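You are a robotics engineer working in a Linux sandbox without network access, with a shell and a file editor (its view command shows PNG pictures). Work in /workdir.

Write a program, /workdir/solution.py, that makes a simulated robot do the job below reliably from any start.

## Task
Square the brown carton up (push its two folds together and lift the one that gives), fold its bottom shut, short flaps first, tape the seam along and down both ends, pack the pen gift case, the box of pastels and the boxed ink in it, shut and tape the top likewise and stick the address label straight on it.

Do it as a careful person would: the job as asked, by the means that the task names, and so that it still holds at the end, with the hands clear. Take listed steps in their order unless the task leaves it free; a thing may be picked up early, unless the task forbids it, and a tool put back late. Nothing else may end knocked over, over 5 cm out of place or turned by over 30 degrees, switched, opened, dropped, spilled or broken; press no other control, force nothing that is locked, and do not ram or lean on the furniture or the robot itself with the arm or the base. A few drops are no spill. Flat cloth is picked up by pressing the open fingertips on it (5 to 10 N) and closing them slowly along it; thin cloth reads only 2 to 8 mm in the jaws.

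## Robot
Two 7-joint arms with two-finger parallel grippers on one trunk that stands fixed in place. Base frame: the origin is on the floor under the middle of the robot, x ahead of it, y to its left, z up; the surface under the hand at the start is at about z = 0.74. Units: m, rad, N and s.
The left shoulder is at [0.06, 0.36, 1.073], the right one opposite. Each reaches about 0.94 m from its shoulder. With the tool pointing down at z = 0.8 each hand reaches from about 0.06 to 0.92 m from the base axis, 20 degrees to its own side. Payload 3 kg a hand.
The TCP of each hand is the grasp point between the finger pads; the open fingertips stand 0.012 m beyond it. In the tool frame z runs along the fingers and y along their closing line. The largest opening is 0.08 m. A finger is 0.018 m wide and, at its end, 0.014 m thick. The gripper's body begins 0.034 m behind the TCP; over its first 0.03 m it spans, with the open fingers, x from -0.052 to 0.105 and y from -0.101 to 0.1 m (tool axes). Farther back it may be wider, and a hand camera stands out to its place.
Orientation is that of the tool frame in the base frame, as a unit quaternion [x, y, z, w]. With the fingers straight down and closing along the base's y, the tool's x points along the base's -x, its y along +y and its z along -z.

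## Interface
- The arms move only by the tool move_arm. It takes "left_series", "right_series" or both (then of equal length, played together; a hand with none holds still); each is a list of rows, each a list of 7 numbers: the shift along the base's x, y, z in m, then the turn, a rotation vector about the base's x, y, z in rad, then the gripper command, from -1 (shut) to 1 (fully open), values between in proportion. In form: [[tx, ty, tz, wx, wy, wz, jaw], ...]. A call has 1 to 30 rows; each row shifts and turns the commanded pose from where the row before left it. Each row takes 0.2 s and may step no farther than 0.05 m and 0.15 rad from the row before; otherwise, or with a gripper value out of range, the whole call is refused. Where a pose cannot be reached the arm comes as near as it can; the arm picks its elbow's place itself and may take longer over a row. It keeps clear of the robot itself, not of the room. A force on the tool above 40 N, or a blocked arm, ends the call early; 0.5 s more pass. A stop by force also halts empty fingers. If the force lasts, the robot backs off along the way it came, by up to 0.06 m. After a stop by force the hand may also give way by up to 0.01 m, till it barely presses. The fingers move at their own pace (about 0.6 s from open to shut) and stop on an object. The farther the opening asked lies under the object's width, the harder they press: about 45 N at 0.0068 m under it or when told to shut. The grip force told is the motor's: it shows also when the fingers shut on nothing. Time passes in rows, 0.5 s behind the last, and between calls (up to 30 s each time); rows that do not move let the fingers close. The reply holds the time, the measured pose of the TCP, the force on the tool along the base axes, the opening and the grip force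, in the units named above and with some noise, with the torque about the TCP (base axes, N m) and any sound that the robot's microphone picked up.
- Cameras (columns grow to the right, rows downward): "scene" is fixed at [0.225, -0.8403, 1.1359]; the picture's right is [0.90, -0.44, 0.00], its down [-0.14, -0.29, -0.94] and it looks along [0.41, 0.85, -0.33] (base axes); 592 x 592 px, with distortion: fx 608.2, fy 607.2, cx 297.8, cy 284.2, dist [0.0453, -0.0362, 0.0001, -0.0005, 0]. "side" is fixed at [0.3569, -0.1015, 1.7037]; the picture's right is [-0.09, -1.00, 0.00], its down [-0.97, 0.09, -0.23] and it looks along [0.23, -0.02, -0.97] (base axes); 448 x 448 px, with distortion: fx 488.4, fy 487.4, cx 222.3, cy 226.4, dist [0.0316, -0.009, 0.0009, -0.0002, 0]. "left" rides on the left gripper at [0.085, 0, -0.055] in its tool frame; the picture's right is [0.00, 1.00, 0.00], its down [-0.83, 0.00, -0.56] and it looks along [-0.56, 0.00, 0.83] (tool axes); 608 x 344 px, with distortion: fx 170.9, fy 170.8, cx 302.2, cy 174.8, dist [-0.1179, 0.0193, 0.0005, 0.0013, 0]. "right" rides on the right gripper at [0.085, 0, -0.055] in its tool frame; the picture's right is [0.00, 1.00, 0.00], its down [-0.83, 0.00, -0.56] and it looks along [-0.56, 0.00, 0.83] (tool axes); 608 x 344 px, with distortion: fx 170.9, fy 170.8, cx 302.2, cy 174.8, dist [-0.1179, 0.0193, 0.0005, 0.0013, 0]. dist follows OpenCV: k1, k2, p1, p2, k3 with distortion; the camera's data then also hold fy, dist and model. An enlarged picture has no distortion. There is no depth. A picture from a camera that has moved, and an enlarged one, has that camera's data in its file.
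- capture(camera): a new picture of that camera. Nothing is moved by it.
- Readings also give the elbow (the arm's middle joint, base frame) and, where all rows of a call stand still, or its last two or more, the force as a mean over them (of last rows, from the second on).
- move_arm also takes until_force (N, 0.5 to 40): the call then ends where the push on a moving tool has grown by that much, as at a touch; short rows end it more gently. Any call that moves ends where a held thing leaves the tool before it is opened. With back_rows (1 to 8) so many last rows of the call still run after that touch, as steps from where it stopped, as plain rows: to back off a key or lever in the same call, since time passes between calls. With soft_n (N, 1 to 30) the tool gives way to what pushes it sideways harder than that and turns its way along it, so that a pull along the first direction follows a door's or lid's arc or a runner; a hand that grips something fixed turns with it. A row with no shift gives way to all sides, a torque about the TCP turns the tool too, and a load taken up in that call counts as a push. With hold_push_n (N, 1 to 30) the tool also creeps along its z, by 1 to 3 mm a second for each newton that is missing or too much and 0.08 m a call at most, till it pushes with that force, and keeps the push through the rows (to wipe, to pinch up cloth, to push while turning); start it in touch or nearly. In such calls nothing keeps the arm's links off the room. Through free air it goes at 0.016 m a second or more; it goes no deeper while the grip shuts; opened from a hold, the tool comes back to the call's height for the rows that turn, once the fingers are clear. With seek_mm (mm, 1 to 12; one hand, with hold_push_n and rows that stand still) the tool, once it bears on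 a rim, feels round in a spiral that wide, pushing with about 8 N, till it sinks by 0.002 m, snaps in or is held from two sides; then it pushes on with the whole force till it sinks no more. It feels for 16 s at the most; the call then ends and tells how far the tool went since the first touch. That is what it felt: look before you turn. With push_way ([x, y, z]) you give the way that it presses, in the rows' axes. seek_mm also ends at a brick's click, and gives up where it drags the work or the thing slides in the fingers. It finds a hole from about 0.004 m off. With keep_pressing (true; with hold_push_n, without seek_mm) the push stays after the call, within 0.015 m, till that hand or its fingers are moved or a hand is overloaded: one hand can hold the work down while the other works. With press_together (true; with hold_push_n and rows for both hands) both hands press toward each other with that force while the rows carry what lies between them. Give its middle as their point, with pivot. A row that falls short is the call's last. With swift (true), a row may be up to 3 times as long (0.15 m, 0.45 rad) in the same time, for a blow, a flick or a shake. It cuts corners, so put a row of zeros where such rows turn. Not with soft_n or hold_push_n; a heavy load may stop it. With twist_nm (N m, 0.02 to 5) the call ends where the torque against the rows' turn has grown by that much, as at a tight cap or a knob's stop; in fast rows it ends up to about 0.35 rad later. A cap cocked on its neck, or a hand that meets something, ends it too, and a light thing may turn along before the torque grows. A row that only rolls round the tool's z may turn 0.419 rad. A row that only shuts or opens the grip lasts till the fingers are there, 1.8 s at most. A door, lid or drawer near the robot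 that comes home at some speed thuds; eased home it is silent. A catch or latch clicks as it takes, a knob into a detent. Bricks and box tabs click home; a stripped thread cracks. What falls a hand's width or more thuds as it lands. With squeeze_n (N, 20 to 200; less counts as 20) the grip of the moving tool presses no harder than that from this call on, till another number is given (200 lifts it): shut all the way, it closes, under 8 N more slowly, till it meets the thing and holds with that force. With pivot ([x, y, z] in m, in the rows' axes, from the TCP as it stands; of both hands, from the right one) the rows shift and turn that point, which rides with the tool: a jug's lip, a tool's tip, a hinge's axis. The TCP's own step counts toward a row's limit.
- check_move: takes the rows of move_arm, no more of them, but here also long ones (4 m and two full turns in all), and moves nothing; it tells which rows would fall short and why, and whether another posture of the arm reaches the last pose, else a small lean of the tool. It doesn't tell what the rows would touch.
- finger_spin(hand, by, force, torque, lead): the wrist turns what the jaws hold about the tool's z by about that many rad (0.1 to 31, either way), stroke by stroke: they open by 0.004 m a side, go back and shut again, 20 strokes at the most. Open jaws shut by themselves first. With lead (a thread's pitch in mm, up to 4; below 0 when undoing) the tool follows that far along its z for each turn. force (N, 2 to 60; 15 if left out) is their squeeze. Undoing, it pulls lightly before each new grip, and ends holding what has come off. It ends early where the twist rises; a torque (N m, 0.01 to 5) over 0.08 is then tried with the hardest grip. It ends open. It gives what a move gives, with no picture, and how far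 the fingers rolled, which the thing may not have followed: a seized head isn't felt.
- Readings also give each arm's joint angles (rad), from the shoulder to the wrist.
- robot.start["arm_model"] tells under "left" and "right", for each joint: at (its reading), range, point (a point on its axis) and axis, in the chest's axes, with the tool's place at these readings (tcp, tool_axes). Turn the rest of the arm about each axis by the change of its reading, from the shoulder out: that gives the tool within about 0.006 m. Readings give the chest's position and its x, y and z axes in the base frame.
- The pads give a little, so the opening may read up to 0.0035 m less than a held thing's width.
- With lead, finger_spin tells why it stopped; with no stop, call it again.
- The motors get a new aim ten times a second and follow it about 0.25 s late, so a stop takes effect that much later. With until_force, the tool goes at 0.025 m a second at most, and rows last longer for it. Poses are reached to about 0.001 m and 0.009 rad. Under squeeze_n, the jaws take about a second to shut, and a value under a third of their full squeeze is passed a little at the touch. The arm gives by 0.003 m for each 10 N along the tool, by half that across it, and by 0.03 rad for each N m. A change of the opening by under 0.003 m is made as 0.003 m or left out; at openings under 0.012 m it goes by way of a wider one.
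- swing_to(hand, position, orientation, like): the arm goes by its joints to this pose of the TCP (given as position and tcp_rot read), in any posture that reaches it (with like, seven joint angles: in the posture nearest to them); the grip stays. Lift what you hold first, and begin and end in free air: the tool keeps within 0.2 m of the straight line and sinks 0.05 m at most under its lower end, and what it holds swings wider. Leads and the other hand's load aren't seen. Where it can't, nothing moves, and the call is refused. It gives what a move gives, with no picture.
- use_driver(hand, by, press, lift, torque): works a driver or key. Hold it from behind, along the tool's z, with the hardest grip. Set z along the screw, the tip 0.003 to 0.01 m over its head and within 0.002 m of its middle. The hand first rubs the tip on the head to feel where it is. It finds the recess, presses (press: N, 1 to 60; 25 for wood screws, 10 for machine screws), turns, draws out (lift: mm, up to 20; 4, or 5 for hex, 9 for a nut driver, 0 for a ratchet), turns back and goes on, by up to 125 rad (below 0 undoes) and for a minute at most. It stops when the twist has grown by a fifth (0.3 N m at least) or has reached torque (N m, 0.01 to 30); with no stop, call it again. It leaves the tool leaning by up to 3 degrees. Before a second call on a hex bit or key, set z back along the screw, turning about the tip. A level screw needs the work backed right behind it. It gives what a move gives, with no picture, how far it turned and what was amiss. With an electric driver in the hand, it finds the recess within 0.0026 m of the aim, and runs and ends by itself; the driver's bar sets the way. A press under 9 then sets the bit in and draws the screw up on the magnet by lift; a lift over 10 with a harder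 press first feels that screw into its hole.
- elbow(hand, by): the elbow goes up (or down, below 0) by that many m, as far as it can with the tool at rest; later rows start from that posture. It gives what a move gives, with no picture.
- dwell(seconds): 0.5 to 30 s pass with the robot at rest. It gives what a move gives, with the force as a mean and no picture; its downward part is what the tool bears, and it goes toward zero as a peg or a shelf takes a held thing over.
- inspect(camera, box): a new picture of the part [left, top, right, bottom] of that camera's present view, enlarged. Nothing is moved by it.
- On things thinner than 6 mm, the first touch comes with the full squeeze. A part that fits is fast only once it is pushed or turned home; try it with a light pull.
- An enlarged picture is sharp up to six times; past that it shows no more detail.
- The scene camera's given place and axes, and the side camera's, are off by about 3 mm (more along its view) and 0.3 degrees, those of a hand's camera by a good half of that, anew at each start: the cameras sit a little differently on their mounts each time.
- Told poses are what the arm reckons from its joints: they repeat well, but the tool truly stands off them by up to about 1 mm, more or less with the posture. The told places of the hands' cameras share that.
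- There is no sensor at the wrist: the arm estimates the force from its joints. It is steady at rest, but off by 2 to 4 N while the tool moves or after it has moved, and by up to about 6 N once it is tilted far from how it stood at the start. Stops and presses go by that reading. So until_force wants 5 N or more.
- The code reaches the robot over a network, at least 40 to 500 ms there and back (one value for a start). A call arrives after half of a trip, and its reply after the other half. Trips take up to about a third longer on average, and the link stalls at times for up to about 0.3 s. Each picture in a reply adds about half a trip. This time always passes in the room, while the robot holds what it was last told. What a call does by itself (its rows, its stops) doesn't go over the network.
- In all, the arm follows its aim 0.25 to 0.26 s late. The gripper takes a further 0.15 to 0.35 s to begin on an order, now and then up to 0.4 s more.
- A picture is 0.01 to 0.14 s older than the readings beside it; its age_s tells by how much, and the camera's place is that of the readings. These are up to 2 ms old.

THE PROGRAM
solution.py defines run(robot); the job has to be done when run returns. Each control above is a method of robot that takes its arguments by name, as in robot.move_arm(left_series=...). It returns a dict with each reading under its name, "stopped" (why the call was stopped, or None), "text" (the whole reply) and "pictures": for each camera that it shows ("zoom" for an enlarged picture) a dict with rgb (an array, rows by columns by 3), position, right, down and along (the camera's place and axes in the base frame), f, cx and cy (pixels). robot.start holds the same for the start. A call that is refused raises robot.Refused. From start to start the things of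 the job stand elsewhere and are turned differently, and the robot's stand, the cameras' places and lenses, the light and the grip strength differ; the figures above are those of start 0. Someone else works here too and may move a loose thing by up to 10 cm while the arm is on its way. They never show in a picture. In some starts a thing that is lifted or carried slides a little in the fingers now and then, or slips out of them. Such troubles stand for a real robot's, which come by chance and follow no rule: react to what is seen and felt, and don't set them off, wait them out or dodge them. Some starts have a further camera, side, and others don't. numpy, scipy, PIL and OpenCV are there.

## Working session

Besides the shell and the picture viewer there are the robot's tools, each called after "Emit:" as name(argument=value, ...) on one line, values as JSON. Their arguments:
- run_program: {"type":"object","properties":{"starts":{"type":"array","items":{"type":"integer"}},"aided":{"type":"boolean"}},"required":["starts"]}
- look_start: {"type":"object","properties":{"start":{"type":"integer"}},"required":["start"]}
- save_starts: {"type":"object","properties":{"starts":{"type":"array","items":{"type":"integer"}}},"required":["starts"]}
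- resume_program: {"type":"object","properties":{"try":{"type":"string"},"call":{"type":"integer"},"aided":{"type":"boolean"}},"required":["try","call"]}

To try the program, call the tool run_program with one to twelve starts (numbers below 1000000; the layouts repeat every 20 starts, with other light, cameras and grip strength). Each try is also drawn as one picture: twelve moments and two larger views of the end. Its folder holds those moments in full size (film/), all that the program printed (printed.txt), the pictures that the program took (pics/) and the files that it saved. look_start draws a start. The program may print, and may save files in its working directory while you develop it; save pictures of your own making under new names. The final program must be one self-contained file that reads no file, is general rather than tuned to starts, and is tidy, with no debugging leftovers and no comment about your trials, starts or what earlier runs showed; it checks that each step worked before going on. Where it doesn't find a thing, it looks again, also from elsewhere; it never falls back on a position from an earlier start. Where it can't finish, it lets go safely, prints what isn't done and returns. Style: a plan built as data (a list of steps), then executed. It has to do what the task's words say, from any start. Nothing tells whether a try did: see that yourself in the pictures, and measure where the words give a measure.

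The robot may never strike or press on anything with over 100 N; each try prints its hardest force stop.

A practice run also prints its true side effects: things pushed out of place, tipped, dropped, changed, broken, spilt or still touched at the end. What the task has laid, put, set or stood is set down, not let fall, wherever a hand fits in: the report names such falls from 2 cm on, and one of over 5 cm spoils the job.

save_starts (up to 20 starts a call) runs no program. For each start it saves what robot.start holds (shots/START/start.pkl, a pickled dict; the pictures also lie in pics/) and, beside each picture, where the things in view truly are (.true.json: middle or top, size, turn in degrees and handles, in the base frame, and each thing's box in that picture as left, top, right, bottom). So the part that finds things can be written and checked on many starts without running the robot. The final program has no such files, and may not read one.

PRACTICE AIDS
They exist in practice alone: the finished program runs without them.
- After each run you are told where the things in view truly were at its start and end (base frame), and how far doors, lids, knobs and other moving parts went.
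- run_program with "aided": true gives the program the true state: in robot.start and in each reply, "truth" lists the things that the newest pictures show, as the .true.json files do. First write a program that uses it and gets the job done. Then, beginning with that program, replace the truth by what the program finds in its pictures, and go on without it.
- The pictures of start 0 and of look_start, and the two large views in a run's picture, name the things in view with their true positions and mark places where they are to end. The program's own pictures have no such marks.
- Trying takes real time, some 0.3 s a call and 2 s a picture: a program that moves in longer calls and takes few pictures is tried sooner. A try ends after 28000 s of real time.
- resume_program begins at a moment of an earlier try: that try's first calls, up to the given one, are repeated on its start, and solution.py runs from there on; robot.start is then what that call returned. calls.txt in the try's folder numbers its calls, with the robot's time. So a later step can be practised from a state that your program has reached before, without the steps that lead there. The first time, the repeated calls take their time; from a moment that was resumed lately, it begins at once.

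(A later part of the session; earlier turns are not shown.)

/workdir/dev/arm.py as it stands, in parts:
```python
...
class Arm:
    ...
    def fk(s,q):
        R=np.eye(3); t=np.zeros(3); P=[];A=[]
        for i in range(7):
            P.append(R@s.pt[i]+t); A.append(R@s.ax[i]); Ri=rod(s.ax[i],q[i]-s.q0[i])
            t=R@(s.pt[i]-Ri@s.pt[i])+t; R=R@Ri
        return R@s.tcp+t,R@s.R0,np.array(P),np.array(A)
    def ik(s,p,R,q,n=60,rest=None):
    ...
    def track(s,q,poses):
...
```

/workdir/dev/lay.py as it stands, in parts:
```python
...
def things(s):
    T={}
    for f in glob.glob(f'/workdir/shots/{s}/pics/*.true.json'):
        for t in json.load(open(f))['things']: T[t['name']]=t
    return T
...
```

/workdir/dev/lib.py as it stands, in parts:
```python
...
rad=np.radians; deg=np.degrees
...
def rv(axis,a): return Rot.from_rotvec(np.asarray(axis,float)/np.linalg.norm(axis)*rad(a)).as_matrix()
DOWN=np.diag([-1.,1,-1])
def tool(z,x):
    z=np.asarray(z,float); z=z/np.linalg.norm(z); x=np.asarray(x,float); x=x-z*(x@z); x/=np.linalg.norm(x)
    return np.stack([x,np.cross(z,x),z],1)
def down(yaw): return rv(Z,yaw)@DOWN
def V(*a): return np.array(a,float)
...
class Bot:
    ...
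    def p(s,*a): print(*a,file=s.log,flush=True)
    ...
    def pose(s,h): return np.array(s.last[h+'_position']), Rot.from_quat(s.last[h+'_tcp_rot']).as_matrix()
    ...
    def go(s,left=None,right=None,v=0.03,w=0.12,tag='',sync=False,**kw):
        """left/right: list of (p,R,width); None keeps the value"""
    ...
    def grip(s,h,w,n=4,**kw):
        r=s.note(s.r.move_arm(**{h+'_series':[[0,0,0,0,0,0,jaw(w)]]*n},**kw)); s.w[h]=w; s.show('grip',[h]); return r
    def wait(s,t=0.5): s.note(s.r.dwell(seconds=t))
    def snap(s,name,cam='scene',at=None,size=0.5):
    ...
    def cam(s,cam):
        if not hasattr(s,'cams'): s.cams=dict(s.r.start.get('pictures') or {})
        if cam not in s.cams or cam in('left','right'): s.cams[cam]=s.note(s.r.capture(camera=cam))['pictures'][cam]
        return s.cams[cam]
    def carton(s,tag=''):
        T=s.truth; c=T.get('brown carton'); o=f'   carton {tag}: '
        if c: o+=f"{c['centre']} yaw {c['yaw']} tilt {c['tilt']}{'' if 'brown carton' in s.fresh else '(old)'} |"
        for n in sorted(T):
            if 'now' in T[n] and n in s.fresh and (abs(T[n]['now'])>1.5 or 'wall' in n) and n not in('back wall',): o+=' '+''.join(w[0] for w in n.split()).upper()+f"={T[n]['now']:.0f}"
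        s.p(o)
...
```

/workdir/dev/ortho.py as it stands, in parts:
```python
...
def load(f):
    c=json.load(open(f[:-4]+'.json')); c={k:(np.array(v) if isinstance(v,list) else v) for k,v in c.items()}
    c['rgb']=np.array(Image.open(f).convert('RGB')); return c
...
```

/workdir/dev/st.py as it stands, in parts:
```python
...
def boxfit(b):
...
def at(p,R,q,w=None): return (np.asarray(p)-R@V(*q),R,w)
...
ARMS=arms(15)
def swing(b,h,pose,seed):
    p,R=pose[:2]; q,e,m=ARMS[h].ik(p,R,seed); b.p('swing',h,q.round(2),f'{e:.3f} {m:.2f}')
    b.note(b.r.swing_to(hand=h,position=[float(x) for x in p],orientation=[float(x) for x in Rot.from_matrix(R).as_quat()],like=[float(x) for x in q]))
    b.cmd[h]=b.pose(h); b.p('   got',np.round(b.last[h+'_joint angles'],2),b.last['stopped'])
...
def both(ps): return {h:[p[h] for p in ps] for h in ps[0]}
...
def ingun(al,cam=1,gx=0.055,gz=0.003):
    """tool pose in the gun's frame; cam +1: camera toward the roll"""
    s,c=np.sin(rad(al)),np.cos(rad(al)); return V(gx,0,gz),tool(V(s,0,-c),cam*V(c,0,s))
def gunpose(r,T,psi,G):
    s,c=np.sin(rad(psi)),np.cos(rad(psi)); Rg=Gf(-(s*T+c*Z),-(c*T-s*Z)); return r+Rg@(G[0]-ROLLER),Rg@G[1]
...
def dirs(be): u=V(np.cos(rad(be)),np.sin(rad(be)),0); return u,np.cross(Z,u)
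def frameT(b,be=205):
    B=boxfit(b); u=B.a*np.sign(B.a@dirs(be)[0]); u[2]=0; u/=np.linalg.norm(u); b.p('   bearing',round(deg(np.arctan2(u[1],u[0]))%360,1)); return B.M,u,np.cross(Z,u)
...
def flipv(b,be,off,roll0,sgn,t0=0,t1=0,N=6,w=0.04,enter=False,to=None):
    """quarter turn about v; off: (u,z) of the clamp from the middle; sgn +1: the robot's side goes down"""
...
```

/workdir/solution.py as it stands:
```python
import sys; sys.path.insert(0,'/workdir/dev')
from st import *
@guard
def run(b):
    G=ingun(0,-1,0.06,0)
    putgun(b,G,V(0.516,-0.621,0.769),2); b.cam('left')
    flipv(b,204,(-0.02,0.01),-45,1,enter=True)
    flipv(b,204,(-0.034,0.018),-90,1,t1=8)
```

View /workdir/tmp/v.png

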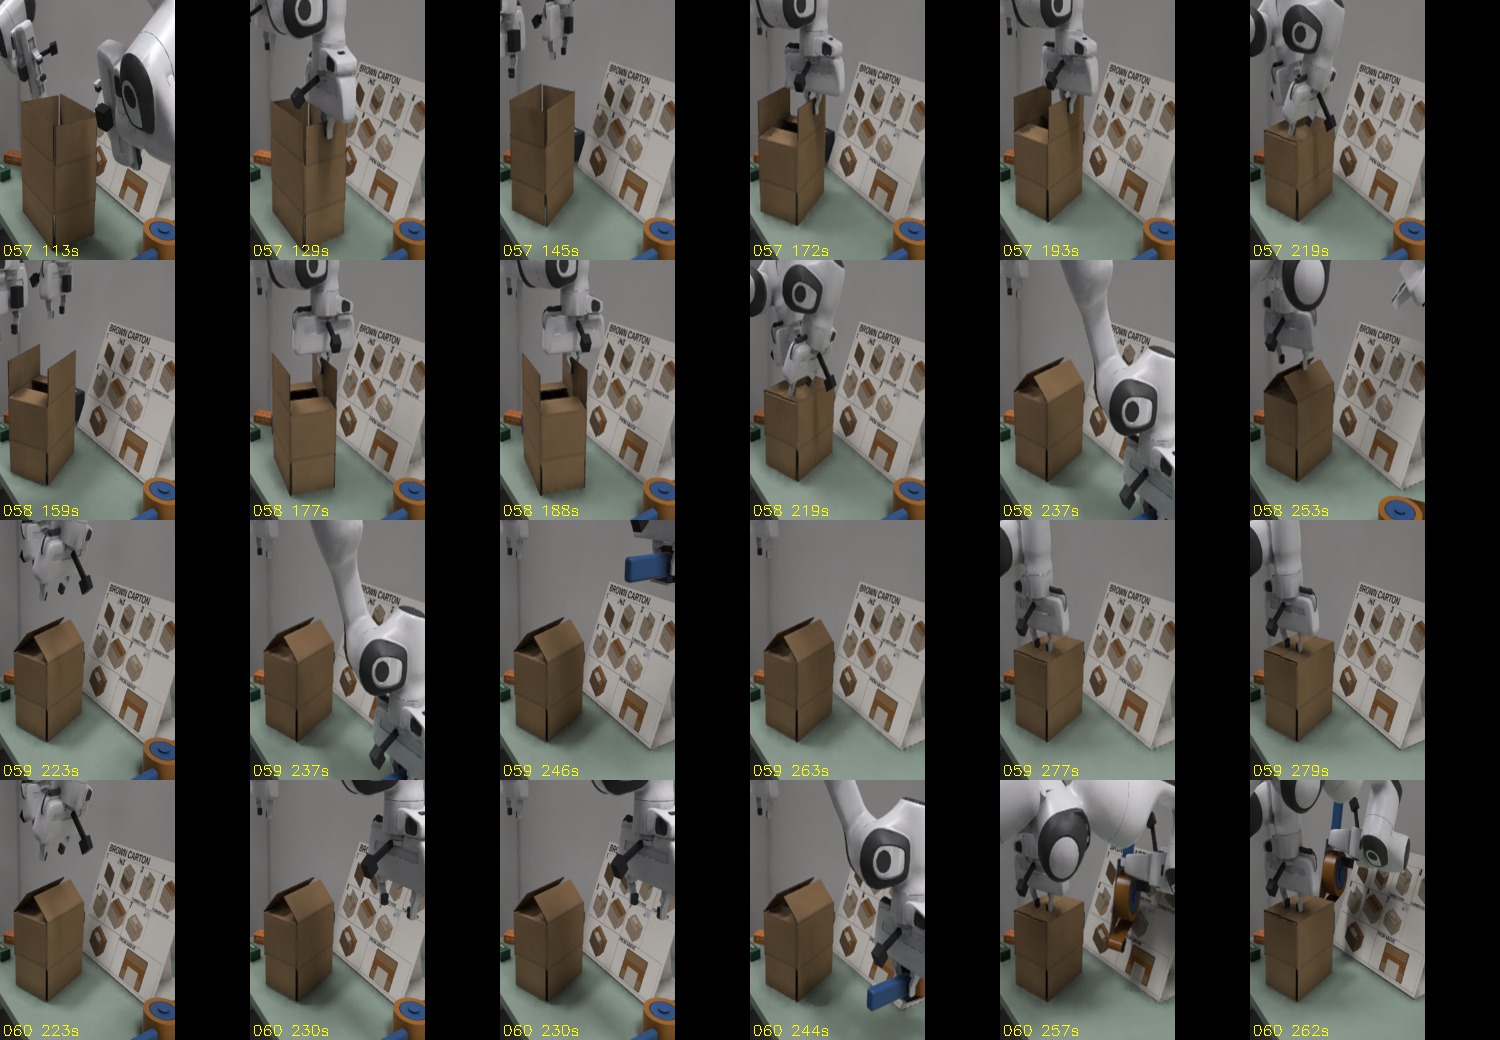

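```bash
cd /workdir; python3 - <<'EOF'
import glob,cv2,numpy as np,re
ref=cv2.imread(sorted(glob.glob('runs/056_start15/film/*.png'))[0],0); print(ref.shape)
H=ref.shape[0]; k=H/592
t=ref[int(165*k):int(260*k),int(440*k):int(540*k)]
for d in sorted(glob.glob('runs/05[6-9]_start15')+glob.glob('runs/06[0-2]_start15')+glob.glob('runs/07[23]_start15')):
    o=d[5:8]+': '
    for g in sorted(glob.glob(d+'/film/*.png'))[::2]:
        im=cv2.imread(g,0); r=cv2.matchTemplate(im,t,cv2.TM_CCOEFF_NORMED); _,m,_,l=cv2.minMaxLoc(r)
        o+=f"{g.split('_')[-1][:-4]} "+(f"({l[0]-int(440*k)},{l[1]-int(165*k)}) " if m>0.6 else '- ')
    print(o)
EOF
cut -c1-170 runs/060_start15/log.txt | grep -v carton | tail -22;  cut -c1-170 runs/061_start15/log.txt | grep -v carton | head -12
```

```text
(400, 640)
056: 0s (0,0) 27s - 61s - 89s - 113s - 145s - 
057: 113s - 129s - 145s - 172s - 193s - 219s - 
058: 159s - 177s - 188s - 219s - 237s - 253s - 
059: 223s - 237s - 246s - 263s - 277s - 279s - 
060: 223s - 230s - 230s - 244s - 257s - 262s - 
061: 223s - 235s - 250s - 263s - 277s - 295s - 
062: 261s - 277s - 295s - 302s - 318s - 332s - 
072: 301s - 302s - 302s - 318s - 335s - 348s - 
073: 301s - 316s - 334s - 348s - 368s - 385s - 
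[232]  |R 450,-549,1020 e0,1,0 0d F-1,0,-2
gun [ 0.516 -0.621  0.769] 2.0 0
[235] gun |R 576,-618,810 e0,1,1 1d F-1,-1,-1
[237]  |R 576,-618,770 e0,1,1 1d F-2,0,0
[240] grip |R 575,-618,769 e-1,1,0 0d F-2,1,0 o22.1/42
[242]  |R 576,-618,789 e0,1,0 0d F-2,0,-6 o22.1/42
[244] lifted |R 575,-618,868 e-1,1,-1 0d F-1,0,-6 o22.1/42
[250] upright |R 733,-316,999 e-1,0,1 0d F1,2,-6 o22.1/42
   q [ 0.48 -0.12  0.06  2.18  0.01  1.07  0.53] [-0.42  1.2   0.4   0.83  0.94  2.05  1.29]
[253] above |L 462,-216,969 e0,0,-1 0d F0,2,-1
[257] hold |L 463,-218,922 e1,-1,9 0d F-1,2,15
[261] pre |L 463,-218,922 e1,-1,9 0d F-1,2,15 |R 697,-112,1017 e-1,0,0 0d F0,2,-7 o22.1/42
   q [ 0.87  0.63  0.14  1.57 -0.28  0.94  1.56] [-0.27  0.92  0.48  1.33  1.05  1.68  1.26]
{'name': 'blue tape gun', 'centre': [0.705, -0.109, 0.981], 'size': [0.307, 0.125, 0.058], 'yaw': -154.0, 'tilt': 89, 'foot_top_z': [0.816, 1.146], 'handles': [[0.711, -0
[264] more |L 463,-219,922 e1,-2,12 0d F-1,3,35
[267] touch |L 464,-219,925 e0,0,0 0d F-2,1,7 |R 678,-121,1017 e0,0,0 0d F1,3,-7 o22.1/42 STOP row 13 (right hand): F changed by as much as was
a -0.1128284589545101
[269] press |L 462,-221,925 e-2,-2,0 0d F-5,-1,7 |R 674,-123,1018 e2,1,1 1d F6,4,-6 o22.1/42
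[271] up |L 462,-221,925 e-2,-2,0 0d F-5,-1,6 |R 674,-122,1043 e1,1,1 1d F8,3,-8 o22.2/42 heard:rip
[273] up |L 462,-221,925 e-2,-2,0 0d F-5,-1,6 |R 674,-123,1068 e1,1,1 1d F7,4,-7 o22.2/42 heard:rip
[277] corner |L 462,-220,925 e-1,-1,0 0d F-3,-1,6 |R 643,-137,1100 e0,0,-1 1d F1,1,-7 o22.1/42
[280] down |L 462,-220,923 e0,0,0 0d F-2,0,1 |R 643,-137,1089 e0,0,0 0d F0,2,-7 o22.1/42 STOP row 9 (right hand): F changed by as much as was  heard:rip
z 0.00809142043078137
[282] top |L 462,-220,923 e0,0,0 0d F-1,0,-1 |R 617,-148,1095 e0,1,2 0d F3,4,4 o22.1/42
[286] left off |L 401,-79,1000 e0,1,-1 0d F0,1,-2 |R 617,-148,1094 e0,1,2 0d F3,3,4 o22.1/42
[290] seam |R 517,-194,1098 e0,-1,2 1d F1,4,2 o22.1/42 heard:rip, rip, rip
```

```bash
cd /workdir; python3 - <<'EOF'
import glob,cv2,numpy as np,re
ref=cv2.imread(sorted(glob.glob('runs/056_start15/film/*.png'))[0],0)
k=400/592; x0=int(120+385*k); y0=int(215*k)
t=ref[y0:int(310*k),x0:int(120+500*k)]
for d in sorted(glob.glob('runs/05[6-9]_start15')+glob.glob('runs/06[0-2]_start15')+glob.glob('runs/07[23]_start15')):
    o=d[5:8]+': '
    for g in sorted(glob.glob(d+'/film/*.png'))[::2]:
        im=cv2.imread(g,0); r=cv2.matchTemplate(im,t,cv2.TM_CCOEFF_NORMED); _,m,_,l=cv2.minMaxLoc(r)
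        o+=f"{g.split('_')[-1][:-4]} "+(f"({l[0]-x0},{l[1]-y0}) " if m>0.55 else '- ')
    print(o)
EOF
```

```text
056: 0s (0,0) 27s - 61s (0,0) 89s - 113s - 145s (0,0) 
057: 113s - 129s (0,0) 145s (0,0) 172s (0,0) 193s (0,0) 219s (0,0) 
058: 159s (0,0) 177s (0,0) 188s (0,0) 219s (0,0) 237s - 253s (0,0) 
059: 223s (0,0) 237s - 246s (0,0) 263s (0,0) 277s (0,0) 279s (0,0) 
060: 223s (0,0) 230s (0,0) 230s (0,0) 244s (0,0) 257s - 262s (9,-5) 
061: 223s (0,0) 235s - 250s - 263s (9,-5) 277s (9,-4) 295s (9,-5) 
062: 261s (9,-5) 277s (9,-4) 295s (9,-5) 302s (9,-5) 318s (9,-5) 332s (10,-5) 
072: 301s (9,-5) 302s (9,-5) 302s (9,-5) 318s (9,-5) 335s (9,-5) 348s (9,-5) 
073: 301s (9,-5) 316s (9,-5) 334s (9,-5) 348s (9,-5) 368s - 385s - 
```

```bash
cd /workdir; cat tmp/ks.py; cat runs/061_start15/solution.py; python3 - <<'EOF'
import pickle,numpy as np
np.set_printoptions(precision=3,suppress=True)
for s in range(20):
    d=pickle.load(open(f'/workdir/shots/{s}/start.pkl','rb')); print(s,np.round(d['chest position'],3),np.round(d['chest axes'][0],3),np.round(d['left_position'],2),np.round(d['right_position'],2),list(d['pictures']))
print(d['arm_model']['right'])
EOF
```

```text
import sys; sys.path.insert(0,'/workdir/dev')
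from st import *
from arm import balls,gap
from multiprocessing import Pool
A=ARMS['right']; L=ARMS['left']
def ev(a):
    x,y,top,be,al,p1=a; T=V(np.cos(rad(be)),np.sin(rad(be)),0); G=ingun(al,-1,0.06); C=V(x,y,top)
    way=[(-.12,-.05,p1),(-.095,.012,p1),(0,.012,5),(.1,.012,25),(.12,0,60),(.12,-.05,62),(.125,-.06,42)]
    ps=[gunpose(C+s*T+z*Z,T,psi,G) for s,z,psi in way]
    q,e,m=A.ik(*ps[2],[0,.3,0.1,1.9,.8,1.7,.5]); o=A.track(q,ps[1::-1])[::-1]+A.track(q,ps[2:])
    if max(r[1] for r in o)>2e-3: return -1,0,0
    m=min(min(r[2] for r in o),min(r[0][5] for r in o),min(r[0][3]-0.45 for r in o)); n=-np.cross(Z,T); g=[]
    for ah,idx,sg in((0.04,(0,1),1),(-0.04,(3,4,5,6),-1)):
        R=rv(T,-0*5)@tool(-Z,sg*T); ql,e,_=L.ik(C+ah*T+0.012*Z,R,QDL)
        if e>2e-3: return -2,0,0
        g.append(min(gap(balls(L,ql),balls(A,o[i][0])) for i in idx))
    return m,g[0],g[1]
if __name__=='__main__':
    with Pool(2) as p:
        for al,p1 in((0,-15),):
          print('y=-.15 | -.22 | -.3 ; x=.42 .48 .55  (margin/gapA/gapB cm)')
          for be in(185,195,205,215,225,235):
            cs=[(x,y,top,be,al,p1) for y in(-.15,-.22,-.3) for x in(.42,.48,.55) for top in(.909,.839)]
            r=np.array(p.map(ev,cs)).reshape(9,2,3).min(1); print(be,' '.join(f'{a:4.1f}/{b*100:2.0f}/{c*100:2.0f}'+(' |' if i%3==2 else '') for i,(a,b,c) in enumerate(r)),flush=True)
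import sys; sys.path.insert(0,'/workdir/dev')
from st import *
@guard
def run(b):
    M=V(0.5,-0.2,0.859); u,v=dirs(203.8); T=u; top=M[2]+0.0496; G=ingun(0,-1,0.06,0)
    P=lambda a,z,psi,s=0:gunpose(V(M[0],M[1],top)+a*T+z*Z+s*v,T,psi,G)
    H=lambda *a,**k:holdT(M,u,v,*a,**k)
    hold=dict(left=(None,))
    if b.last['right_opening']<0.015: raise Abort
    b.go(left=H(90,0.04,up=-0.011),tag='more')
    b.go(right=P(-0.10,-0.055,-15),v=0.002,until_force=5,tag='touch',**hold)
    a=(b.cmd['right'][0]-P(0,-0.055,-15)[0])@T; b.p('a',a); a+=0.006
    b.go(right=P(a,-0.055,-15),v=0.003,tag='press',**hold)
    b.go(right=P(a,-0.03,-15),v=0.005,tag='up',**hold); b.cam('left'); b.carton()
    b.go(right=P(a,-0.005,-15),v=0.005,tag='up',**hold)
    b.go(right=[P(a,0.008,-15),P(a+0.003,0.017,-13),P(-0.095,0.02,-8)],v=0.004,w=0.05,tag='corner',**hold)
    b.go(right=P(-0.095,0.0,-8),v=0.002,until_force=6,tag='down',**hold)
    z=(b.cmd['right'][0]-P(-0.095,0,-8)[0])@Z; b.p('z',z); z-=0.002
    b.go(right=P(-0.085,z,-2),v=0.004,w=0.04,tag='top',**hold); b.snap('top',at=M,size=0.4); b.carton()
    b.go(left=[H(90,0.04,up=0.03),(H(90,0.04,up=0.08)[0]-0.15*v,)],right=(None,),v=0.02,tag='left off'); b.cam('left'); b.carton()
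    b.go(right=[P(-0.04,z,3),P(0.0,z,6)],v=0.008,w=0.04,tag='seam'); b.cam('left'); b.carton()
    b.go(right=[P(0.05,z,12),P(0.095,z,20)],v=0.008,w=0.04,tag='seam'); joints(b); b.snap('seam',at=M,size=0.4); b.carton()
    b.go(right=P(0.097,z,35),v=0.008,w=0.05,tag='lean'); b.go(right=P(0.1,z,50),v=0.008,w=0.05,tag='lean'); joints(b); b.snap('lean',at=M,size=0.6); b.carton()
0 [-0.    -0.     1.073] [1. 0. 0.] [0.65 0.13 1.08] [ 0.44 -0.27  1.03] ['scene', 'right', 'left', 'side']
1 [-0.     0.     1.073] [1. 0. 0.] [0.58 0.1  1.03] [ 0.45 -0.35  1.04] ['scene', 'right', 'left', 'side']
2 [ 0.    -0.     1.073] [1. 0. 0.] [0.52 0.13 1.08] [ 0.53 -0.23  1.03] ['scene', 'right', 'left', 'side']
3 [-0.     0.     1.073] [1. 0. 0.] [0.55 0.21 1.08] [ 0.49 -0.28  0.99] ['scene', 'right', 'left', 'side']
4 [ 0.    -0.     1.073] [1. 0. 0.] [0.41 0.06 1.07] [ 0.52 -0.38  1.03] ['scene', 'right', 'left', 'side']
5 [0.    0.    1.073] [1. 0. 0.] [0.54 0.32 1.02] [ 0.61 -0.19  0.98] ['scene', 'right', 'left', 'side']
6 [0.    0.    1.073] [1. 0. 0.] [0.66 0.13 0.99] [ 0.56 -0.38  1.03] ['scene', 'right', 'left', 'side']
7 [ 0.    -0.     1.073] [1. 0. 0.] [0.6  0.25 1.  ] [ 0.51 -0.18  1.01] ['scene', 'right', 'left', 'side']
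8 [0.    0.    1.073] [1. 0. 0.] [0.68 0.12 1.04] [ 0.38 -0.35  1.05] ['scene', 'right', 'left', 'side']
9 [ 0.    -0.     1.073] [1. 0. 0.] [0.49 0.19 1.05] [ 0.51 -0.27  1.  ] ['scene', 'right', 'left', 'side']
10 [-0.     0.     1.073] [1. 0. 0.] [0.59 0.21 1.01] [ 0.52 -0.23  1.07] ['scene', 'right', 'left', 'side']
11 [-0.     0.     1.073] [1. 0. 0.] [0.48 0.08 1.03] [ 0.47 -0.41  1.06] ['scene', 'right', 'left', 'side']
12 [ 0.    -0.     1.073] [1. 0. 0.] [0.51 0.27 0.99] [ 0.53 -0.14  1.  ] ['scene', 'right', 'left', 'side']
13 [ 0.    -0.     1.073] [1. 0. 0.] [ 0.58 -0.03  1.01] [ 0.4  -0.33  1.03] ['scene', 'right', 'left', 'side']
14 [-0.    -0.     1.073] [1. 0. 0.] [0.62 0.25 1.07] [ 0.62 -0.27  1.06] ['scene', 'right', 'left', 'side']
15 [0.    0.    1.073] [1. 0. 0.] [0.48 0.08 1.04] [ 0.54 -0.44  1.07] ['scene', 'right', 'left', 'side']
16 [-0.    -0.     1.073] [1. 0. 0.] [0.55 0.21 1.04] [ 0.5  -0.24  1.05] ['scene', 'right', 'left', 'side']
17 [0.    0.    1.073] [1. 0. 0.] [0.65 0.18 1.08] [ 0.51 -0.41  1.05] ['scene', 'right', 'left', 'side']
18 [0.    0.    1.073] [1. 0. 0.] [0.65 0.02 1.05] [ 0.5  -0.47  1.02] ['scene', 'right', 'left', 'side']
19 [ 0.    -0.     1.073] [1. 0. 0.] [0.66 0.18 1.08] [ 0.56 -0.39  1.05] ['scene', 'right', 'left', 'side']
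{'at': [-0.07627, -0.1227, 0.01518, 2.25828, 0.00227, 1.00618, -0.06248], 'range': [[-2.86234, 2.86234], [-1.72788, 1.72788], [-2.86234, 2.86234], [0.10472, 3.03687], [-2.86234, 2.86234], [-0.57596, 3.12414], [-3.64774, 2.07694]], 'point': [[0.06, -0.36, 0.0], [0.06, -0.36, 0.0], [0.0215, -0.3571, 0.3136], [0.1032, -0.362, 0.3237], [0.471, -0.3848, 0.1878], [0.471, -0.3848, 0.1878], [0.5588, -0.3902, 0.0808]], 'axis': [[0.0, 0.0, 1.0], [0.0761, 0.9971, 0.0], [-0.122, 0.0093, 0.9925], [0.061, 0.9981, -0.0019], [0.843, -0.0525, -0.5353], [0.0622, 0.9981, 0.0], [-0.0003, 0.0001, -1.0]], 'slides': [False, False, False, False, False, False, False], 'tcp': [0.5588, -0.3902, -0.0192], 'tool_axes': [[-1.0, -0.0003, 0.0003], [-0.0003, 1.0, 0.0001], [-0.0003, 0.0001, -1.0]]}
```

```bash
cd /workdir; tail -22 runs/073_start15/calls.txt | cut -c1-100; python3 - <<'EOF'
import sys; sys.path.insert(0,'dev')
from lay import things
for n,t in things(15).items():
    if n in('boxed ink','box of pastels','pen gift case','brown carton inside'): print(t)
EOF
```

```text
162 343.0 s move_arm
163 346.8 s move_arm
164 347.2 s inspect
165 347.7 s capture
166 353.4 s move_arm
167 355.9 s move_arm
168 358.1 s move_arm
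169 360.4 s move_arm
170 362.5 s move_arm
171 362.9 s capture
172 363.4 s capture
173 368.1 s swing_to
174 371.6 s swing_to
175 373.3 s move_arm
176 375.2 s move_arm
177 377.0 s move_arm
178 378.6 s move_arm
179 380.3 s move_arm
180 380.7 s capture
181 383.6 s move_arm
182 383.9 s capture
183 384.5 s inspect
{'name': 'pen gift case', 'centre': [0.391, 0.054, 0.753], 'size': [0.155, 0.042, 0.026], 'yaw': -81.0, 'tilt': 0, 'foot_top_z': [0.74, 0.766], 'box': [242, 42, 337, 85]}
{'name': 'brown carton inside', 'top': [0.435, -0.253, 0.813], 'size': [0.198, 0.128], 'yaw': -92.0}
{'name': 'box of pastels', 'centre': [0.493, 0.088, 0.752], 'size': [0.092, 0.052, 0.024], 'yaw': -50.0, 'tilt': 0, 'foot_top_z': [0.74, 0.764], 'box': [283, 94, 335, 144]}
{'name': 'boxed ink', 'centre': [0.499, -0.033, 0.766], 'size': [0.048, 0.048, 0.052], 'yaw': 167.0, 'tilt': 0, 'foot_top_z': [0.74, 0.792], 'box': [231, 108, 264, 144]}
```

```bash
cd /workdir; cat >> dev/st.py <<'EOF'
def near_yaw(y,ref,per): return y+per*round((ref-y)/per)
def movegood(b,name,to,z=0.772,h='left'):
    b.cam(h); t=b.truth[name]; R=down(near_yaw(t['yaw'],0,90)); p=V(*t['centre'][:2],z); q=V(*to,z)
    b.go(**{h:[(V(*p[:2],1.0),R,0.08),(p+0.05*Z,)]}); b.go(**{h:(p,)},v=0.012); b.grip(h,0,n=7,squeeze_n=20)
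    b.go(**{h:[(p+0.05*Z,),(q+0.05*Z,),(q+0.004*Z,)]},v=0.015); b.go(**{h:(q-0.005*Z,)},v=0.002,until_force=5,tag='set'); b.grip(h,0.08); b.go(**{h:(V(*to,1.0),)},squeeze_n=200)
EOF
cat > solution.py <<'EOF'
import sys; sys.path.insert(0,'/workdir/dev')
from st import *
@guard
def run(b):
    movegood(b,'boxed ink',(0.585,0.11)); b.go(left=(V(0.45,0,1.02),DOWN)); b.cam('left')
    flipv(b,204,(-0.02,0.01),-45,1,enter=True)
    flipv(b,204,(-0.034,0.018),-90,1,t1=8)
EOF
```

```text
(no output)
```

Emit:
resume_program(try="073_start15", call=172, aided=true)

```text
start 15: the program ran to its end; ended at 444 s after 43 calls; force stops 0; side effects: none; picture: runs/074_start15/film.png
truly, at the start (base frame, m): brown carton middle [0.477, -0.254, 0.742], turned -92.0 degrees; pen gift case middle [0.391, 0.054, 0.753], turned -81.0 degrees; brown carton inside top [0.435, -0.253, 0.813], turned -92.0 degrees; box of pastels middle [0.493, 0.088, 0.752], turned -50.0 degrees; boxed ink middle [0.499, -0.033, 0.766], turned 167.0 degrees; address label middle [0.676, 0.021, 0.815], turned -76.0 degrees; brown carton back top flap middle [0.555, -0.398, 0.751], turned to 0.0 degrees (shut 90.0, open 0.0); brown carton right top flap middle [0.55, -0.432, 0.744], turned to -0.0 degrees (shut 90.0, open 0.0); brown carton back wall middle [0.471, -0.394, 0.751], turned to 178.0 degrees (shut 90.0, open 0.0); brown carton right wall middle [0.47, -0.429, 0.744], turned to 2.0 degrees (shut 90.0, open 0.0); blue tape gun middle [0.609, -0.6, 0.769], turned 2.0 degrees; label feeder middle [0.702, 0.027, 0.777], turned -76.0 degrees; brown carton back bottom flap middle [0.388, -0.391, 0.751], turned to 0.0 degrees (shut 90.0, open 0.0); brown carton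 right bottom flap middle [0.39, -0.426, 0.744], turned to -0.0 degrees (shut 90.0, open 0.0); brown carton front top flap middle [0.561, -0.258, 0.742], turned to 0.0 degrees (shut 90.0, open 0.0); carton leaflet middle [0.791, -0.285, 0.873], turned -90.0 degrees
truly, at the end (base frame, m): brown carton middle [0.471, -0.141, 0.79], turned 24.0 degrees; pen gift case middle [0.391, 0.054, 0.753], turned -81.0 degrees; box of pastels middle [0.493, 0.088, 0.752], turned -50.0 degrees; boxed ink middle [0.586, 0.109, 0.766], turned 168.0 degrees; address label middle [0.676, 0.021, 0.815], turned -76.0 degrees; brown carton front top flap middle [0.471, -0.141, 0.874], turned to -0.1 degrees (shut 90.0, open 0.0); brown carton back top flap middle [0.533, -0.27, 0.874], turned to 1.4 degrees (shut 90.0, open 0.0); brown carton back wall middle [0.533, -0.271, 0.79], turned to 92.1 degrees (shut 90.0, open 0.0); brown carton left top flap middle [0.404, -0.249, 0.87], turned to 0.0 degrees (shut 90.0, open 0.0); brown carton front bottom flap middle [0.485, -0.174, 0.742], turned to 90.0 degrees (shut 90.0, open 0.0); brown carton back bottom flap middle [0.519, -0.238, 0.742], turned to 89.9 degrees (shut 90.0, open 0.0); brown carton right top flap middle [0.599, -0.162, 0.87], turned to 0.3 degrees (shut 90.0, open 0.0); brown carton left wall middle [0.404, -0.249, 0.79], turned to 87.9 degrees (shut 90.0, open 0.0); brown carton left bottom flap middle [0.436, -0.234, 0.746], turned to 89.7 degrees (shut 90.0, open 0.0); brown carton right wall middle [0.6, -0.163, 0.79], turned to 87.9 degrees (shut 90.0, open 0.0); brown carton right bottom flap middle [0.568, -0.178, 0.746], turned to 89.7 degrees (shut 90.0, open 0.0)
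truly, parts that move: brown carton back top flap turns from 90 (shut) to 0 (open) degrees: 0 at the start, 0 to 2 on the way, 1.4 at the end; brown carton right top flap turns from 90 (shut) to 0 (open) degrees: -0 at the start, -0 to 0.3 on the way, 0.3 at the end; brown carton back wall turns from 90 (shut) to 0 (open) degrees: 178 at the start, 92.1 to 178 on the way, 92.1 at the end; brown carton right wall turns from 90 (shut) to 0 (open) degrees: 2 at the start, 2 to 87.9 on the way, 87.9 at the end; brown carton back bottom flap turns from 90 (shut) to 0 (open) degrees: 0 at the start, 0 to 89.9 on the way, 89.9 at the end; brown carton right bottom flap turns from 90 (shut) to 0 (open) degrees: -0 at the start, -0 to 89.7 on the way, 89.7 at the end; brown carton front top flap turns from 90 (shut) to 0 (open) degrees: 0 at the start, -0.3 to 0.2 on the way, -0.1 at the end; brown carton front bottom flap turns from 90 (shut) to 0 (open) degrees: 90.1 at the start, 90 to 90.1 on the way, 90 at the end
```

```bash
cd /workdir; dev/see 3 1
```

```text
/workdir/runs/074_start15
[368]  |L 497,-28,822 e0,0,0 0d F0,0,-2
[370]  |L 497,-28,772 e0,0,0 0d F1,2,0
[374] grip |L 497,-28,772 e0,0,0 0d F1,2,0 o47.3/20
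[379]  |L 585,109,775 e0,-1,-1 0d F0,1,-3 o47.3/20
[381] set |L 585,109,772 e0,0,0 0d F-1,1,-2 o47.3/20 STOP row 5 (left hand): F changed by as much as was a
[383] grip |L 585,109,772 e0,0,0 0d F0,1,-2
[385]  |L 584,111,999 e-1,1,-1 0d F0,0,-3
[387]  |L 450,1,1019 e0,1,-1 0d F0,2,-1
   box M[ 0.501 -0.205  0.859] a[-0.91 -0.41  0.  ] b[ 0.41 -0.91 -0.  ] th87.9 1e-06
swing left [0.45 0.15 0.28 2.44 2.66 1.05 1.  ] 0.000 0.21
   got [0.38 0.16 0.35 2.44 2.66 1.05 0.98] None
swing right [-0.07  0.59 -0.26  1.78  1.09  2.14  1.37] 0.000 0.71
   got [-0.08  0.59 -0.26  1.78  1.09  2.13  1.37] None
[398] near |L 469,-99,923 e0,0,0 0d F-1,-2,-3 |R 559,-298,924 e-1,0,0 0d F0,3,-3
[400]  |L 474,-111,863 e0,0,0 0d F-2,-1,-1 |R 554,-286,864 e-1,1,1 0d F0,2,-2
   q [0.45 0.59 0.26 2.27 2.65 1.25 0.79] [-0.06  0.84 -0.2   1.75  1.08  2.    1.19]
[402] clamp |L 478,-120,863 e0,0,0 0d F-3,-1,-1 |R 549,-277,863 e0,0,0 0d F2,2,-3 STOP row 7 (left hand): F changed by as much as was a
g 0.0013337693506808579
[403] hold |L 479,-121,863 e-1,2,0 0d F-5,4,0 |R 551,-277,863 e2,-2,0 0d F2,-3,-3
[405] lift |L 479,-121,883 e-1,2,-1 0d F-6,5,-3 |R 551,-277,883 e2,-2,0 0d F3,-3,-4
   box M[ 0.502 -0.205  0.879] a[-0.91 -0.42  0.  ] b[ 0.42 -0.91  0.  ] th87.8 3e-06
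[408] turn |L 472,-124,932 e-1,2,-1 0d F-4,5,-2 |R 544,-281,933 e1,-3,0 1d F3,-4,-3
   box M[ 0.502 -0.206  0.92 ] a[-0.64 -0.3  -0.71] b[ 0.42 -0.91  0.01] th87.9 2e-06
[411] turn |L 462,-129,882 e-1,2,-1 1d F-5,5,-1 |R 533,-285,883 e1,-2,1 1d F3,-4,-4
   box M[ 0.502 -0.205  0.868] a[-0.   -0.01 -1.  ] b[ 0.42 -0.91  0.01] th87.8 3e-06
[414] down |L 462,-128,863 e-1,3,1 1d F-5,7,3 |R 533,-285,864 e1,-2,2 0d F3,-3,1
   q [ 0.71  0.58  0.07  2.27  2.76  1.28 -0.7 ] [-0.18  0.78 -0.06  1.84  0.99  1.9  -0.38]
[416] open |L 454,-112,862 e0,0,0 1d F-2,-2,-3 |R 541,-301,863 e0,1,0 0d F0,4,-4
[418] up |L 449,-102,933 e-1,0,1 1d F-2,-3,-2 |R 545,-311,932 e0,0,0 0d F1,3,-4
   box M[ 0.501 -0.206  0.848] a[ 0.02 -0.04 -1.  ] b[ 0.42 -0.91  0.04] th87.9 2e-06
   carton : [0.471, -0.14, 0.848] yaw -65.0 tilt 88 | BBF=90 FBF=90 LBF=90 LW=88 RBF=90 RW=88
   box M[ 0.501 -0.206  0.848] a[ 0.02 -0.04 -1.  ] b[ 0.42 -0.91  0.04] th87.9 2e-06
[423] near |L 479,-94,927 e0,0,0 0d F-2,-1,-2 |R 571,-294,927 e0,0,1 1d F1,3,-2
[425]  |L 485,-106,867 e0,1,1 0d F-3,-1,-2 |R 565,-283,867 e0,0,1 0d F0,2,-2
   q [0.38 0.6  0.31 2.25 2.61 1.22 1.58] [ 0.    0.88 -0.27  1.7   1.13  2.05  1.99]
[428] clamp |L 489,-116,867 e0,0,0 0d F-1,1,-3 |R 562,-274,867 e0,0,0 0d F1,1,-2 STOP row 8 (left hand): F changed by as much as was a
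g 0.002439603894716415
[429] hold |L 489,-116,867 e0,2,0 0d F-3,5,-1 |R 562,-274,867 e1,-3,0 0d F3,-3,-2
[430] lift |L 490,-116,886 e0,2,0 0d F-3,4,-1 |R 561,-274,885 e1,-2,-1 0d F3,-3,-6
   box M[ 0.501 -0.207  0.867] a[ 0.01 -0.02 -1.  ] b[ 0.41 -0.91  0.03] th87.9 3e-06
[434] turn |L 471,-124,902 e-1,1,-1 0d F-4,2,-2 |R 544,-282,902 e1,-2,-1 1d F4,-1,-5
   box M[ 0.502 -0.206  0.87 ] a[ 0.66  0.27 -0.7 ] b[ 0.39 -0.92  0.02] th87.9 3e-06
[437] turn |L 448,-134,837 e-2,1,-1 0d F-7,3,-1 |R 522,-292,838 e1,-2,0 0d F4,0,-2
   box M[ 0.502 -0.206  0.808] a[0.92 0.4  0.  ] b[ 0.4  -0.92  0.  ] th87.9 3e-06
[440] down |L 448,-134,818 e-1,1,0 0d F-6,3,0 |R 522,-292,819 e2,-2,1 0d F4,-1,1
   q [0.71 0.64 0.1  2.22 2.76 1.14 0.05] [-0.09  0.8  -0.15  1.88  0.99  1.79  0.32]
[442] open |L 441,-117,816 e0,0,-1 0d F-3,-2,-3 |R 529,-309,817 e0,0,0 0d F-1,3,-3
[444] up |L 436,-108,887 e0,-1,-1 0d F-3,-2,-4 |R 533,-318,887 e0,0,0 0d F2,2,-3
   box M[ 0.502 -0.206  0.79 ] a[ 0.92  0.4  -0.  ] b[ 0.4  -0.92  0.  ] th88.0 3e-06
   carton : [0.471, -0.141, 0.79] yaw 24.0 tilt 90 | BBF=90 FBF=90 LBF=90 LW=88 RBF=90 RW=88
```

```bash
cd /workdir; cat > dev/clear.py <<'EOF'
from st import *
def body(a,q):
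    p,R,P,A=a.fk(q); out=[]
    foot=lambda i,x:P[i]+A[i]*((x-P[i])@A[i])
    S=P[1]; E=foot(3,S); W=foot(5,E); J=foot(6,W)
    def seg(u,v,r,n): out.extend([np.r_[u+(v-u)*t,r] for t in np.linspace(0,1,n)])
    seg(S,E,.065,5); seg(E-0.05*A[3],E+0.05*A[3],.06,3); F=foot(4,E); seg(F,W,.055,7); seg(W,W+0.06*A[5],.055,2); seg(W,J,.05,2); seg(J-0.015*R[:,2],p-0.13*R[:,2],.046,4)
    seg(p-0.07*R[:,2]-0.07*R[:,1],p-0.07*R[:,2]+0.07*R[:,1],.033,5); out.append(np.r_[p+R@[.093,0,-.072],.02]); out.append(np.r_[p+R@[-.04,0,-.068],.02]); out.append(np.r_[p,.015])
    return np.array(out)
GUN=np.array([[-.045,0,0,.018],[-.01,0,0,.018],[.03,0,0,.018],[.13,.023,0.0,.056],[.234,-.039,0,.014],[.245,0.0,0,.014]])
def gunballs(pose,G):
    Rg=pose[1]@G[1].T; o=pose[0]-Rg@G[0]; return np.c_[o+GUN[:,:3]@Rg.T,GUN[:,3]]
def leaf(B,xL):
    d=B[:,:3]-[xL,0,0.74]; n=-d[:,0]*0.808+d[:,2]*0.589; t=d[:,0]*0.589+d[:,2]*0.808
    return (np.where(t>0.328,np.hypot(n,t-0.328),n)-B[:,3]).min()
def column(B,y=-0.36): return (np.hypot(B[:,0]-0.06,B[:,1]-y)-np.where(B[:,2]<0.88,0.078,0.065)-B[:,3])[B[:,2]<1.15].min()
def gap(b1,b2): return (np.linalg.norm(b1[:,None,:3]-b2[None,:,:3],axis=-1)-b1[:,None,3]-b2[None,:,3]).min()
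EOF
cat > tmp/ks2.py <<'EOF'
import sys; sys.path.insert(0,'/workdir/dev')
from clear import *
from multiprocessing import Pool
A=ARMS['right']; L=ARMS['left']
def ev(a):
    x,y,top,be,p1=a; T=dirs(be)[0]; G=ingun(0,-1,0.06,0); C=V(x,y,top)
    way=[(-.135,-.055,p1),(-.095,.012,p1),(0,.01,8),(.1,.005,50),(.117,0,57),(.114,-.017,66),(.114,-.062,66),(.14,-.07,42)]
    ps=[gunpose(C+s*T+z*Z,T,psi,G) for s,z,psi in way]
    q,e,m=A.ik(*ps[2],[0,.3,0.1,1.9,.8,1.7,.5]); o=A.track(q,ps[1::-1])[::-1]+A.track(q,ps[2:])
    if max(r[1] for r in o)>2e-3: return -1,0,0,0
    m=min(r[2] for r in o); Bs=[np.vstack([body(A,r[0])[8:],gunballs(p,G)]) for r,p in zip(o,ps)]
    need=(0.012-leaf(Bs[0],x))/0.808
    return m,-need,min(column(B[6:]) for B in Bs[3:]),min(B[:-6,2].min()-0.05-0.74 for B in Bs)
if __name__=='__main__':
    with Pool(2) as p:
        print('y=-.1 | -.15 | -.2 | -.25 ; x=.45 .5 .56  (joint margin/leaflet need/column cm)')
        for be in(188,196,204,212,220):
            cs=[(x,y,top,be,-5) for y in(-.1,-.15,-.2,-.25) for x in(.45,.5,.56) for top in(.909,.839)]
            r=np.array(p.map(ev,cs)).reshape(12,2,4).min(1); print(be,' '.join(f'{a:4.1f}/{-b*100:2.0f}/{c*100:2.0f}'+(' |' if i%3==2 else '') for i,(a,b,c,d) in enumerate(r)),flush=True)
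EOF
time python3 tmp/ks2.py
```

```text
y=-.1 | -.15 | -.2 | -.25 ; x=.45 .5 .56  (joint margin/leaflet need/column cm)
188 -1.0/-0/ 0 -1.0/-0/ 0  0.1/18/ 5 | -1.0/-0/ 0 -1.0/-0/ 0  0.1/18/ 5 | -1.0/-0/ 0 -1.0/18/ 0  0.1/18/ 8 | -1.0/-0/ 0  0.1/18/ 3  0.2/18/ 8 |
196 -1.0/-0/ 0  0.0/18/ 3  0.2/18/ 9 | -1.0/-0/ 0  0.1/18/ 5  0.2/18/11 |  0.0/18/-0  0.1/18/ 4  0.3/18/ 9 |  0.1/18/-3  0.2/18/ 2  0.4/18/ 8 |
204  0.0/18/ 4  0.2/18/ 8  0.3/18/13 |  0.1/18/ 1  0.2/18/ 5  0.4/18/11 |  0.2/18/-1  0.3/18/ 4  0.4/18/10 |  0.2/18/-1  0.4/18/ 4  0.5/18/10 |
212  0.2/18/ 3  0.3/18/ 8  0.3/18/13 |  0.2/18/ 1  0.4/18/ 6  0.4/18/12 |  0.3/18/ 1  0.4/18/ 6  0.5/18/12 |  0.4/18/ 4  0.5/18/ 8  0.5/18/13 |
220  0.3/16/ 4  0.5/16/ 9 -1.0/-0/ 0 |  0.4/16/ 4  0.5/16/ 9 -1.0/-0/ 0 |  0.5/16/ 5  0.6/16/10 -1.0/10/ 0 |  0.6/16/ 8  0.7/16/12  0.3/16/17 |
real	0m2.475s
user	0m3.896s
sys	0m0.148s
```

```bash
cd /workdir; sed -i 's|need=(0.012-leaf(Bs\[0\],x))/0.808|need=max(d for d in np.arange(0.1,0.35,0.005) if leaf(Bs[0],x+d)<0.012)|' tmp/ks2.py; sed -i 's/(188,196,204,212,220)/(200,206,212,218,224)/; s/(-.1,-.15,-.2,-.25)/(-.12,-.18,-.24,-.3)/; s/y=-.1 | -.15 | -.2 | -.25/y=-.12 -.18 -.24 -.3/' tmp/ks2.py; python3 tmp/ks2.py
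```

```text
y=-.12 -.18 -.24 -.3 ; x=.45 .5 .56  (joint margin/leaflet need/column cm)
200 -1.0/17/ 0  0.1/17/ 7  0.3/17/12 |  0.0/17/ 0  0.2/17/ 4  0.3/17/10 |  0.2/17/-2  0.3/17/ 3  0.4/17/ 9 |  0.3/17/ 0  0.4/17/ 4  0.5/17/10 |
206  0.1/18/ 3  0.2/18/ 7  0.4/18/12 |  0.2/18/-1  0.3/18/ 4  0.5/18/10 |  0.3/18/-0  0.4/18/ 4  0.5/18/10 |  0.4/18/ 4  0.5/18/ 7  0.6/18/12 |
212  0.2/19/ 2  0.3/19/ 7  0.4/19/12 |  0.3/19/ 1  0.4/19/ 6  0.5/19/12 |  0.4/19/ 3  0.5/19/ 7  0.5/19/13 |  0.5/19/ 7  0.6/19/11  0.5/19/15 |
218  0.3/20/ 3  0.5/20/ 8 -1.0/-0/ 0 |  0.4/20/ 3  0.5/20/ 8  0.3/20/14 |  0.5/20/ 7  0.6/20/11  0.4/20/16 |  0.6/20/11  0.7/20/14  0.3/20/19 |
224  0.4/21/ 5  0.6/21/10 -1.0/-0/ 0 |  0.5/21/ 7  0.7/21/11 -1.0/-0/ 0 |  0.6/21/10  0.7/21/14 -1.0/15/ 0 |  0.7/21/13  0.7/21/18 -1.0/15/ 0 |
```

```bash
cd /workdir; cat >> dev/st.py <<'EOF'
def flapq(M,u,v,phi,side,up=0,du=0.04,lam=(20,20),r=None):
    c,s=np.cos(rad(phi)),np.sin(rad(phi)); out={}; r=r or np.interp(abs(phi),[0,90],[0.056,0.046]); e=0.0076*side
    for h,sg,l in(('left',-1,lam[0]),('right',1,lam[1])):
        P=M+sg*du*u+sg*(0.0716-r*s+e*c)*v+(0.048+r*c+e*s+up)*Z
        out[h]=at(P,rv(u,-sg*l)@tool(-Z,sg*v),(-0.003*side,0,0.0055),0.08)
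    return out
def splay(b,M,u,v,to=-95,hold=3):
    P=lambda a,**k:flapq(M,u,v,a,-1,**k)
    b.go(**P(14,up=0.08),tag='over'); b.go(**P(14),v=0.012,tag='inside')
    b.go(**both([P(a) for a in np.linspace(8,to,20)]),v=0.008,tag='out'); b.cam('left'); b.carton(); b.wait(hold); b.snap('splay',at=M,size=0.6)
    b.go(**both([P(a) for a in np.linspace(to+10,-30,6)]+[P(-25,up=0.1,du=0.08)]),v=0.012,tag='off'); b.cam('left'); b.carton()
EOF
cat > solution.py <<'EOF'
import sys; sys.path.insert(0,'/workdir/dev')
from st import *
@guard
def run(b):
    M=V(0.502,-0.206,0.79); u,v=dirs(203.6)
    b.go(left=(b.cmd['left'][0]+0.12*Z-0.03*v,),right=(b.cmd['right'][0]+0.12*Z+0.03*v,))
    top=flapq(M,u,v,-20,-1,up=0.12,du=0.06)
    swing(b,'left',top['left'],V(0.53,0.18,0.21,2.02,0.16,0.63,-0.53)); swing(b,'right',top['right'],V(-0.17,-0.26,0.1,2.42,0.43,1.23,-2.27))
    splay(b,M,u,v)
    b.go(right=(V(0.45,-0.5,1.05),DOWN),left=(M+0.2*Z-0.03*u,tool(-Z,u),0.042)); b.cam('left'); b.carton(); M,u,v=frameT(b)
    H=lambda s,z:(V(*(M-0.03*u+s*v)[:2],z),tool(-Z,u),0.042)
    b.go(left=H(0,0.86),v=0.02)
    for z in(0.83,0.82,0.812,0.807):
        b.go(left=H(0,z),v=0.005,until_force=8,tag='down'); b.cam('left'); b.carton()
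    b.snap('in',at=M,size=0.5)
    b.go(left=H(0,0.812),v=0.005)
    for s in(0.015,0.02,0.025,0.03,0.035):
        b.go(left=H(s,0.812),v=0.003,tag=f's {s}'); b.cam('left'); M1=boxfit(b).M; b.p('moved',round((M1-M)@v*1000,1))
    b.go(left=H(0.01,0.812),v=0.005); b.go(left=H(0.01,0.98),v=0.02); b.cam('left'); b.carton()
EOF
tail -1 runs/074_start15/calls.txt
```

```text
215 444.1 s capture
```

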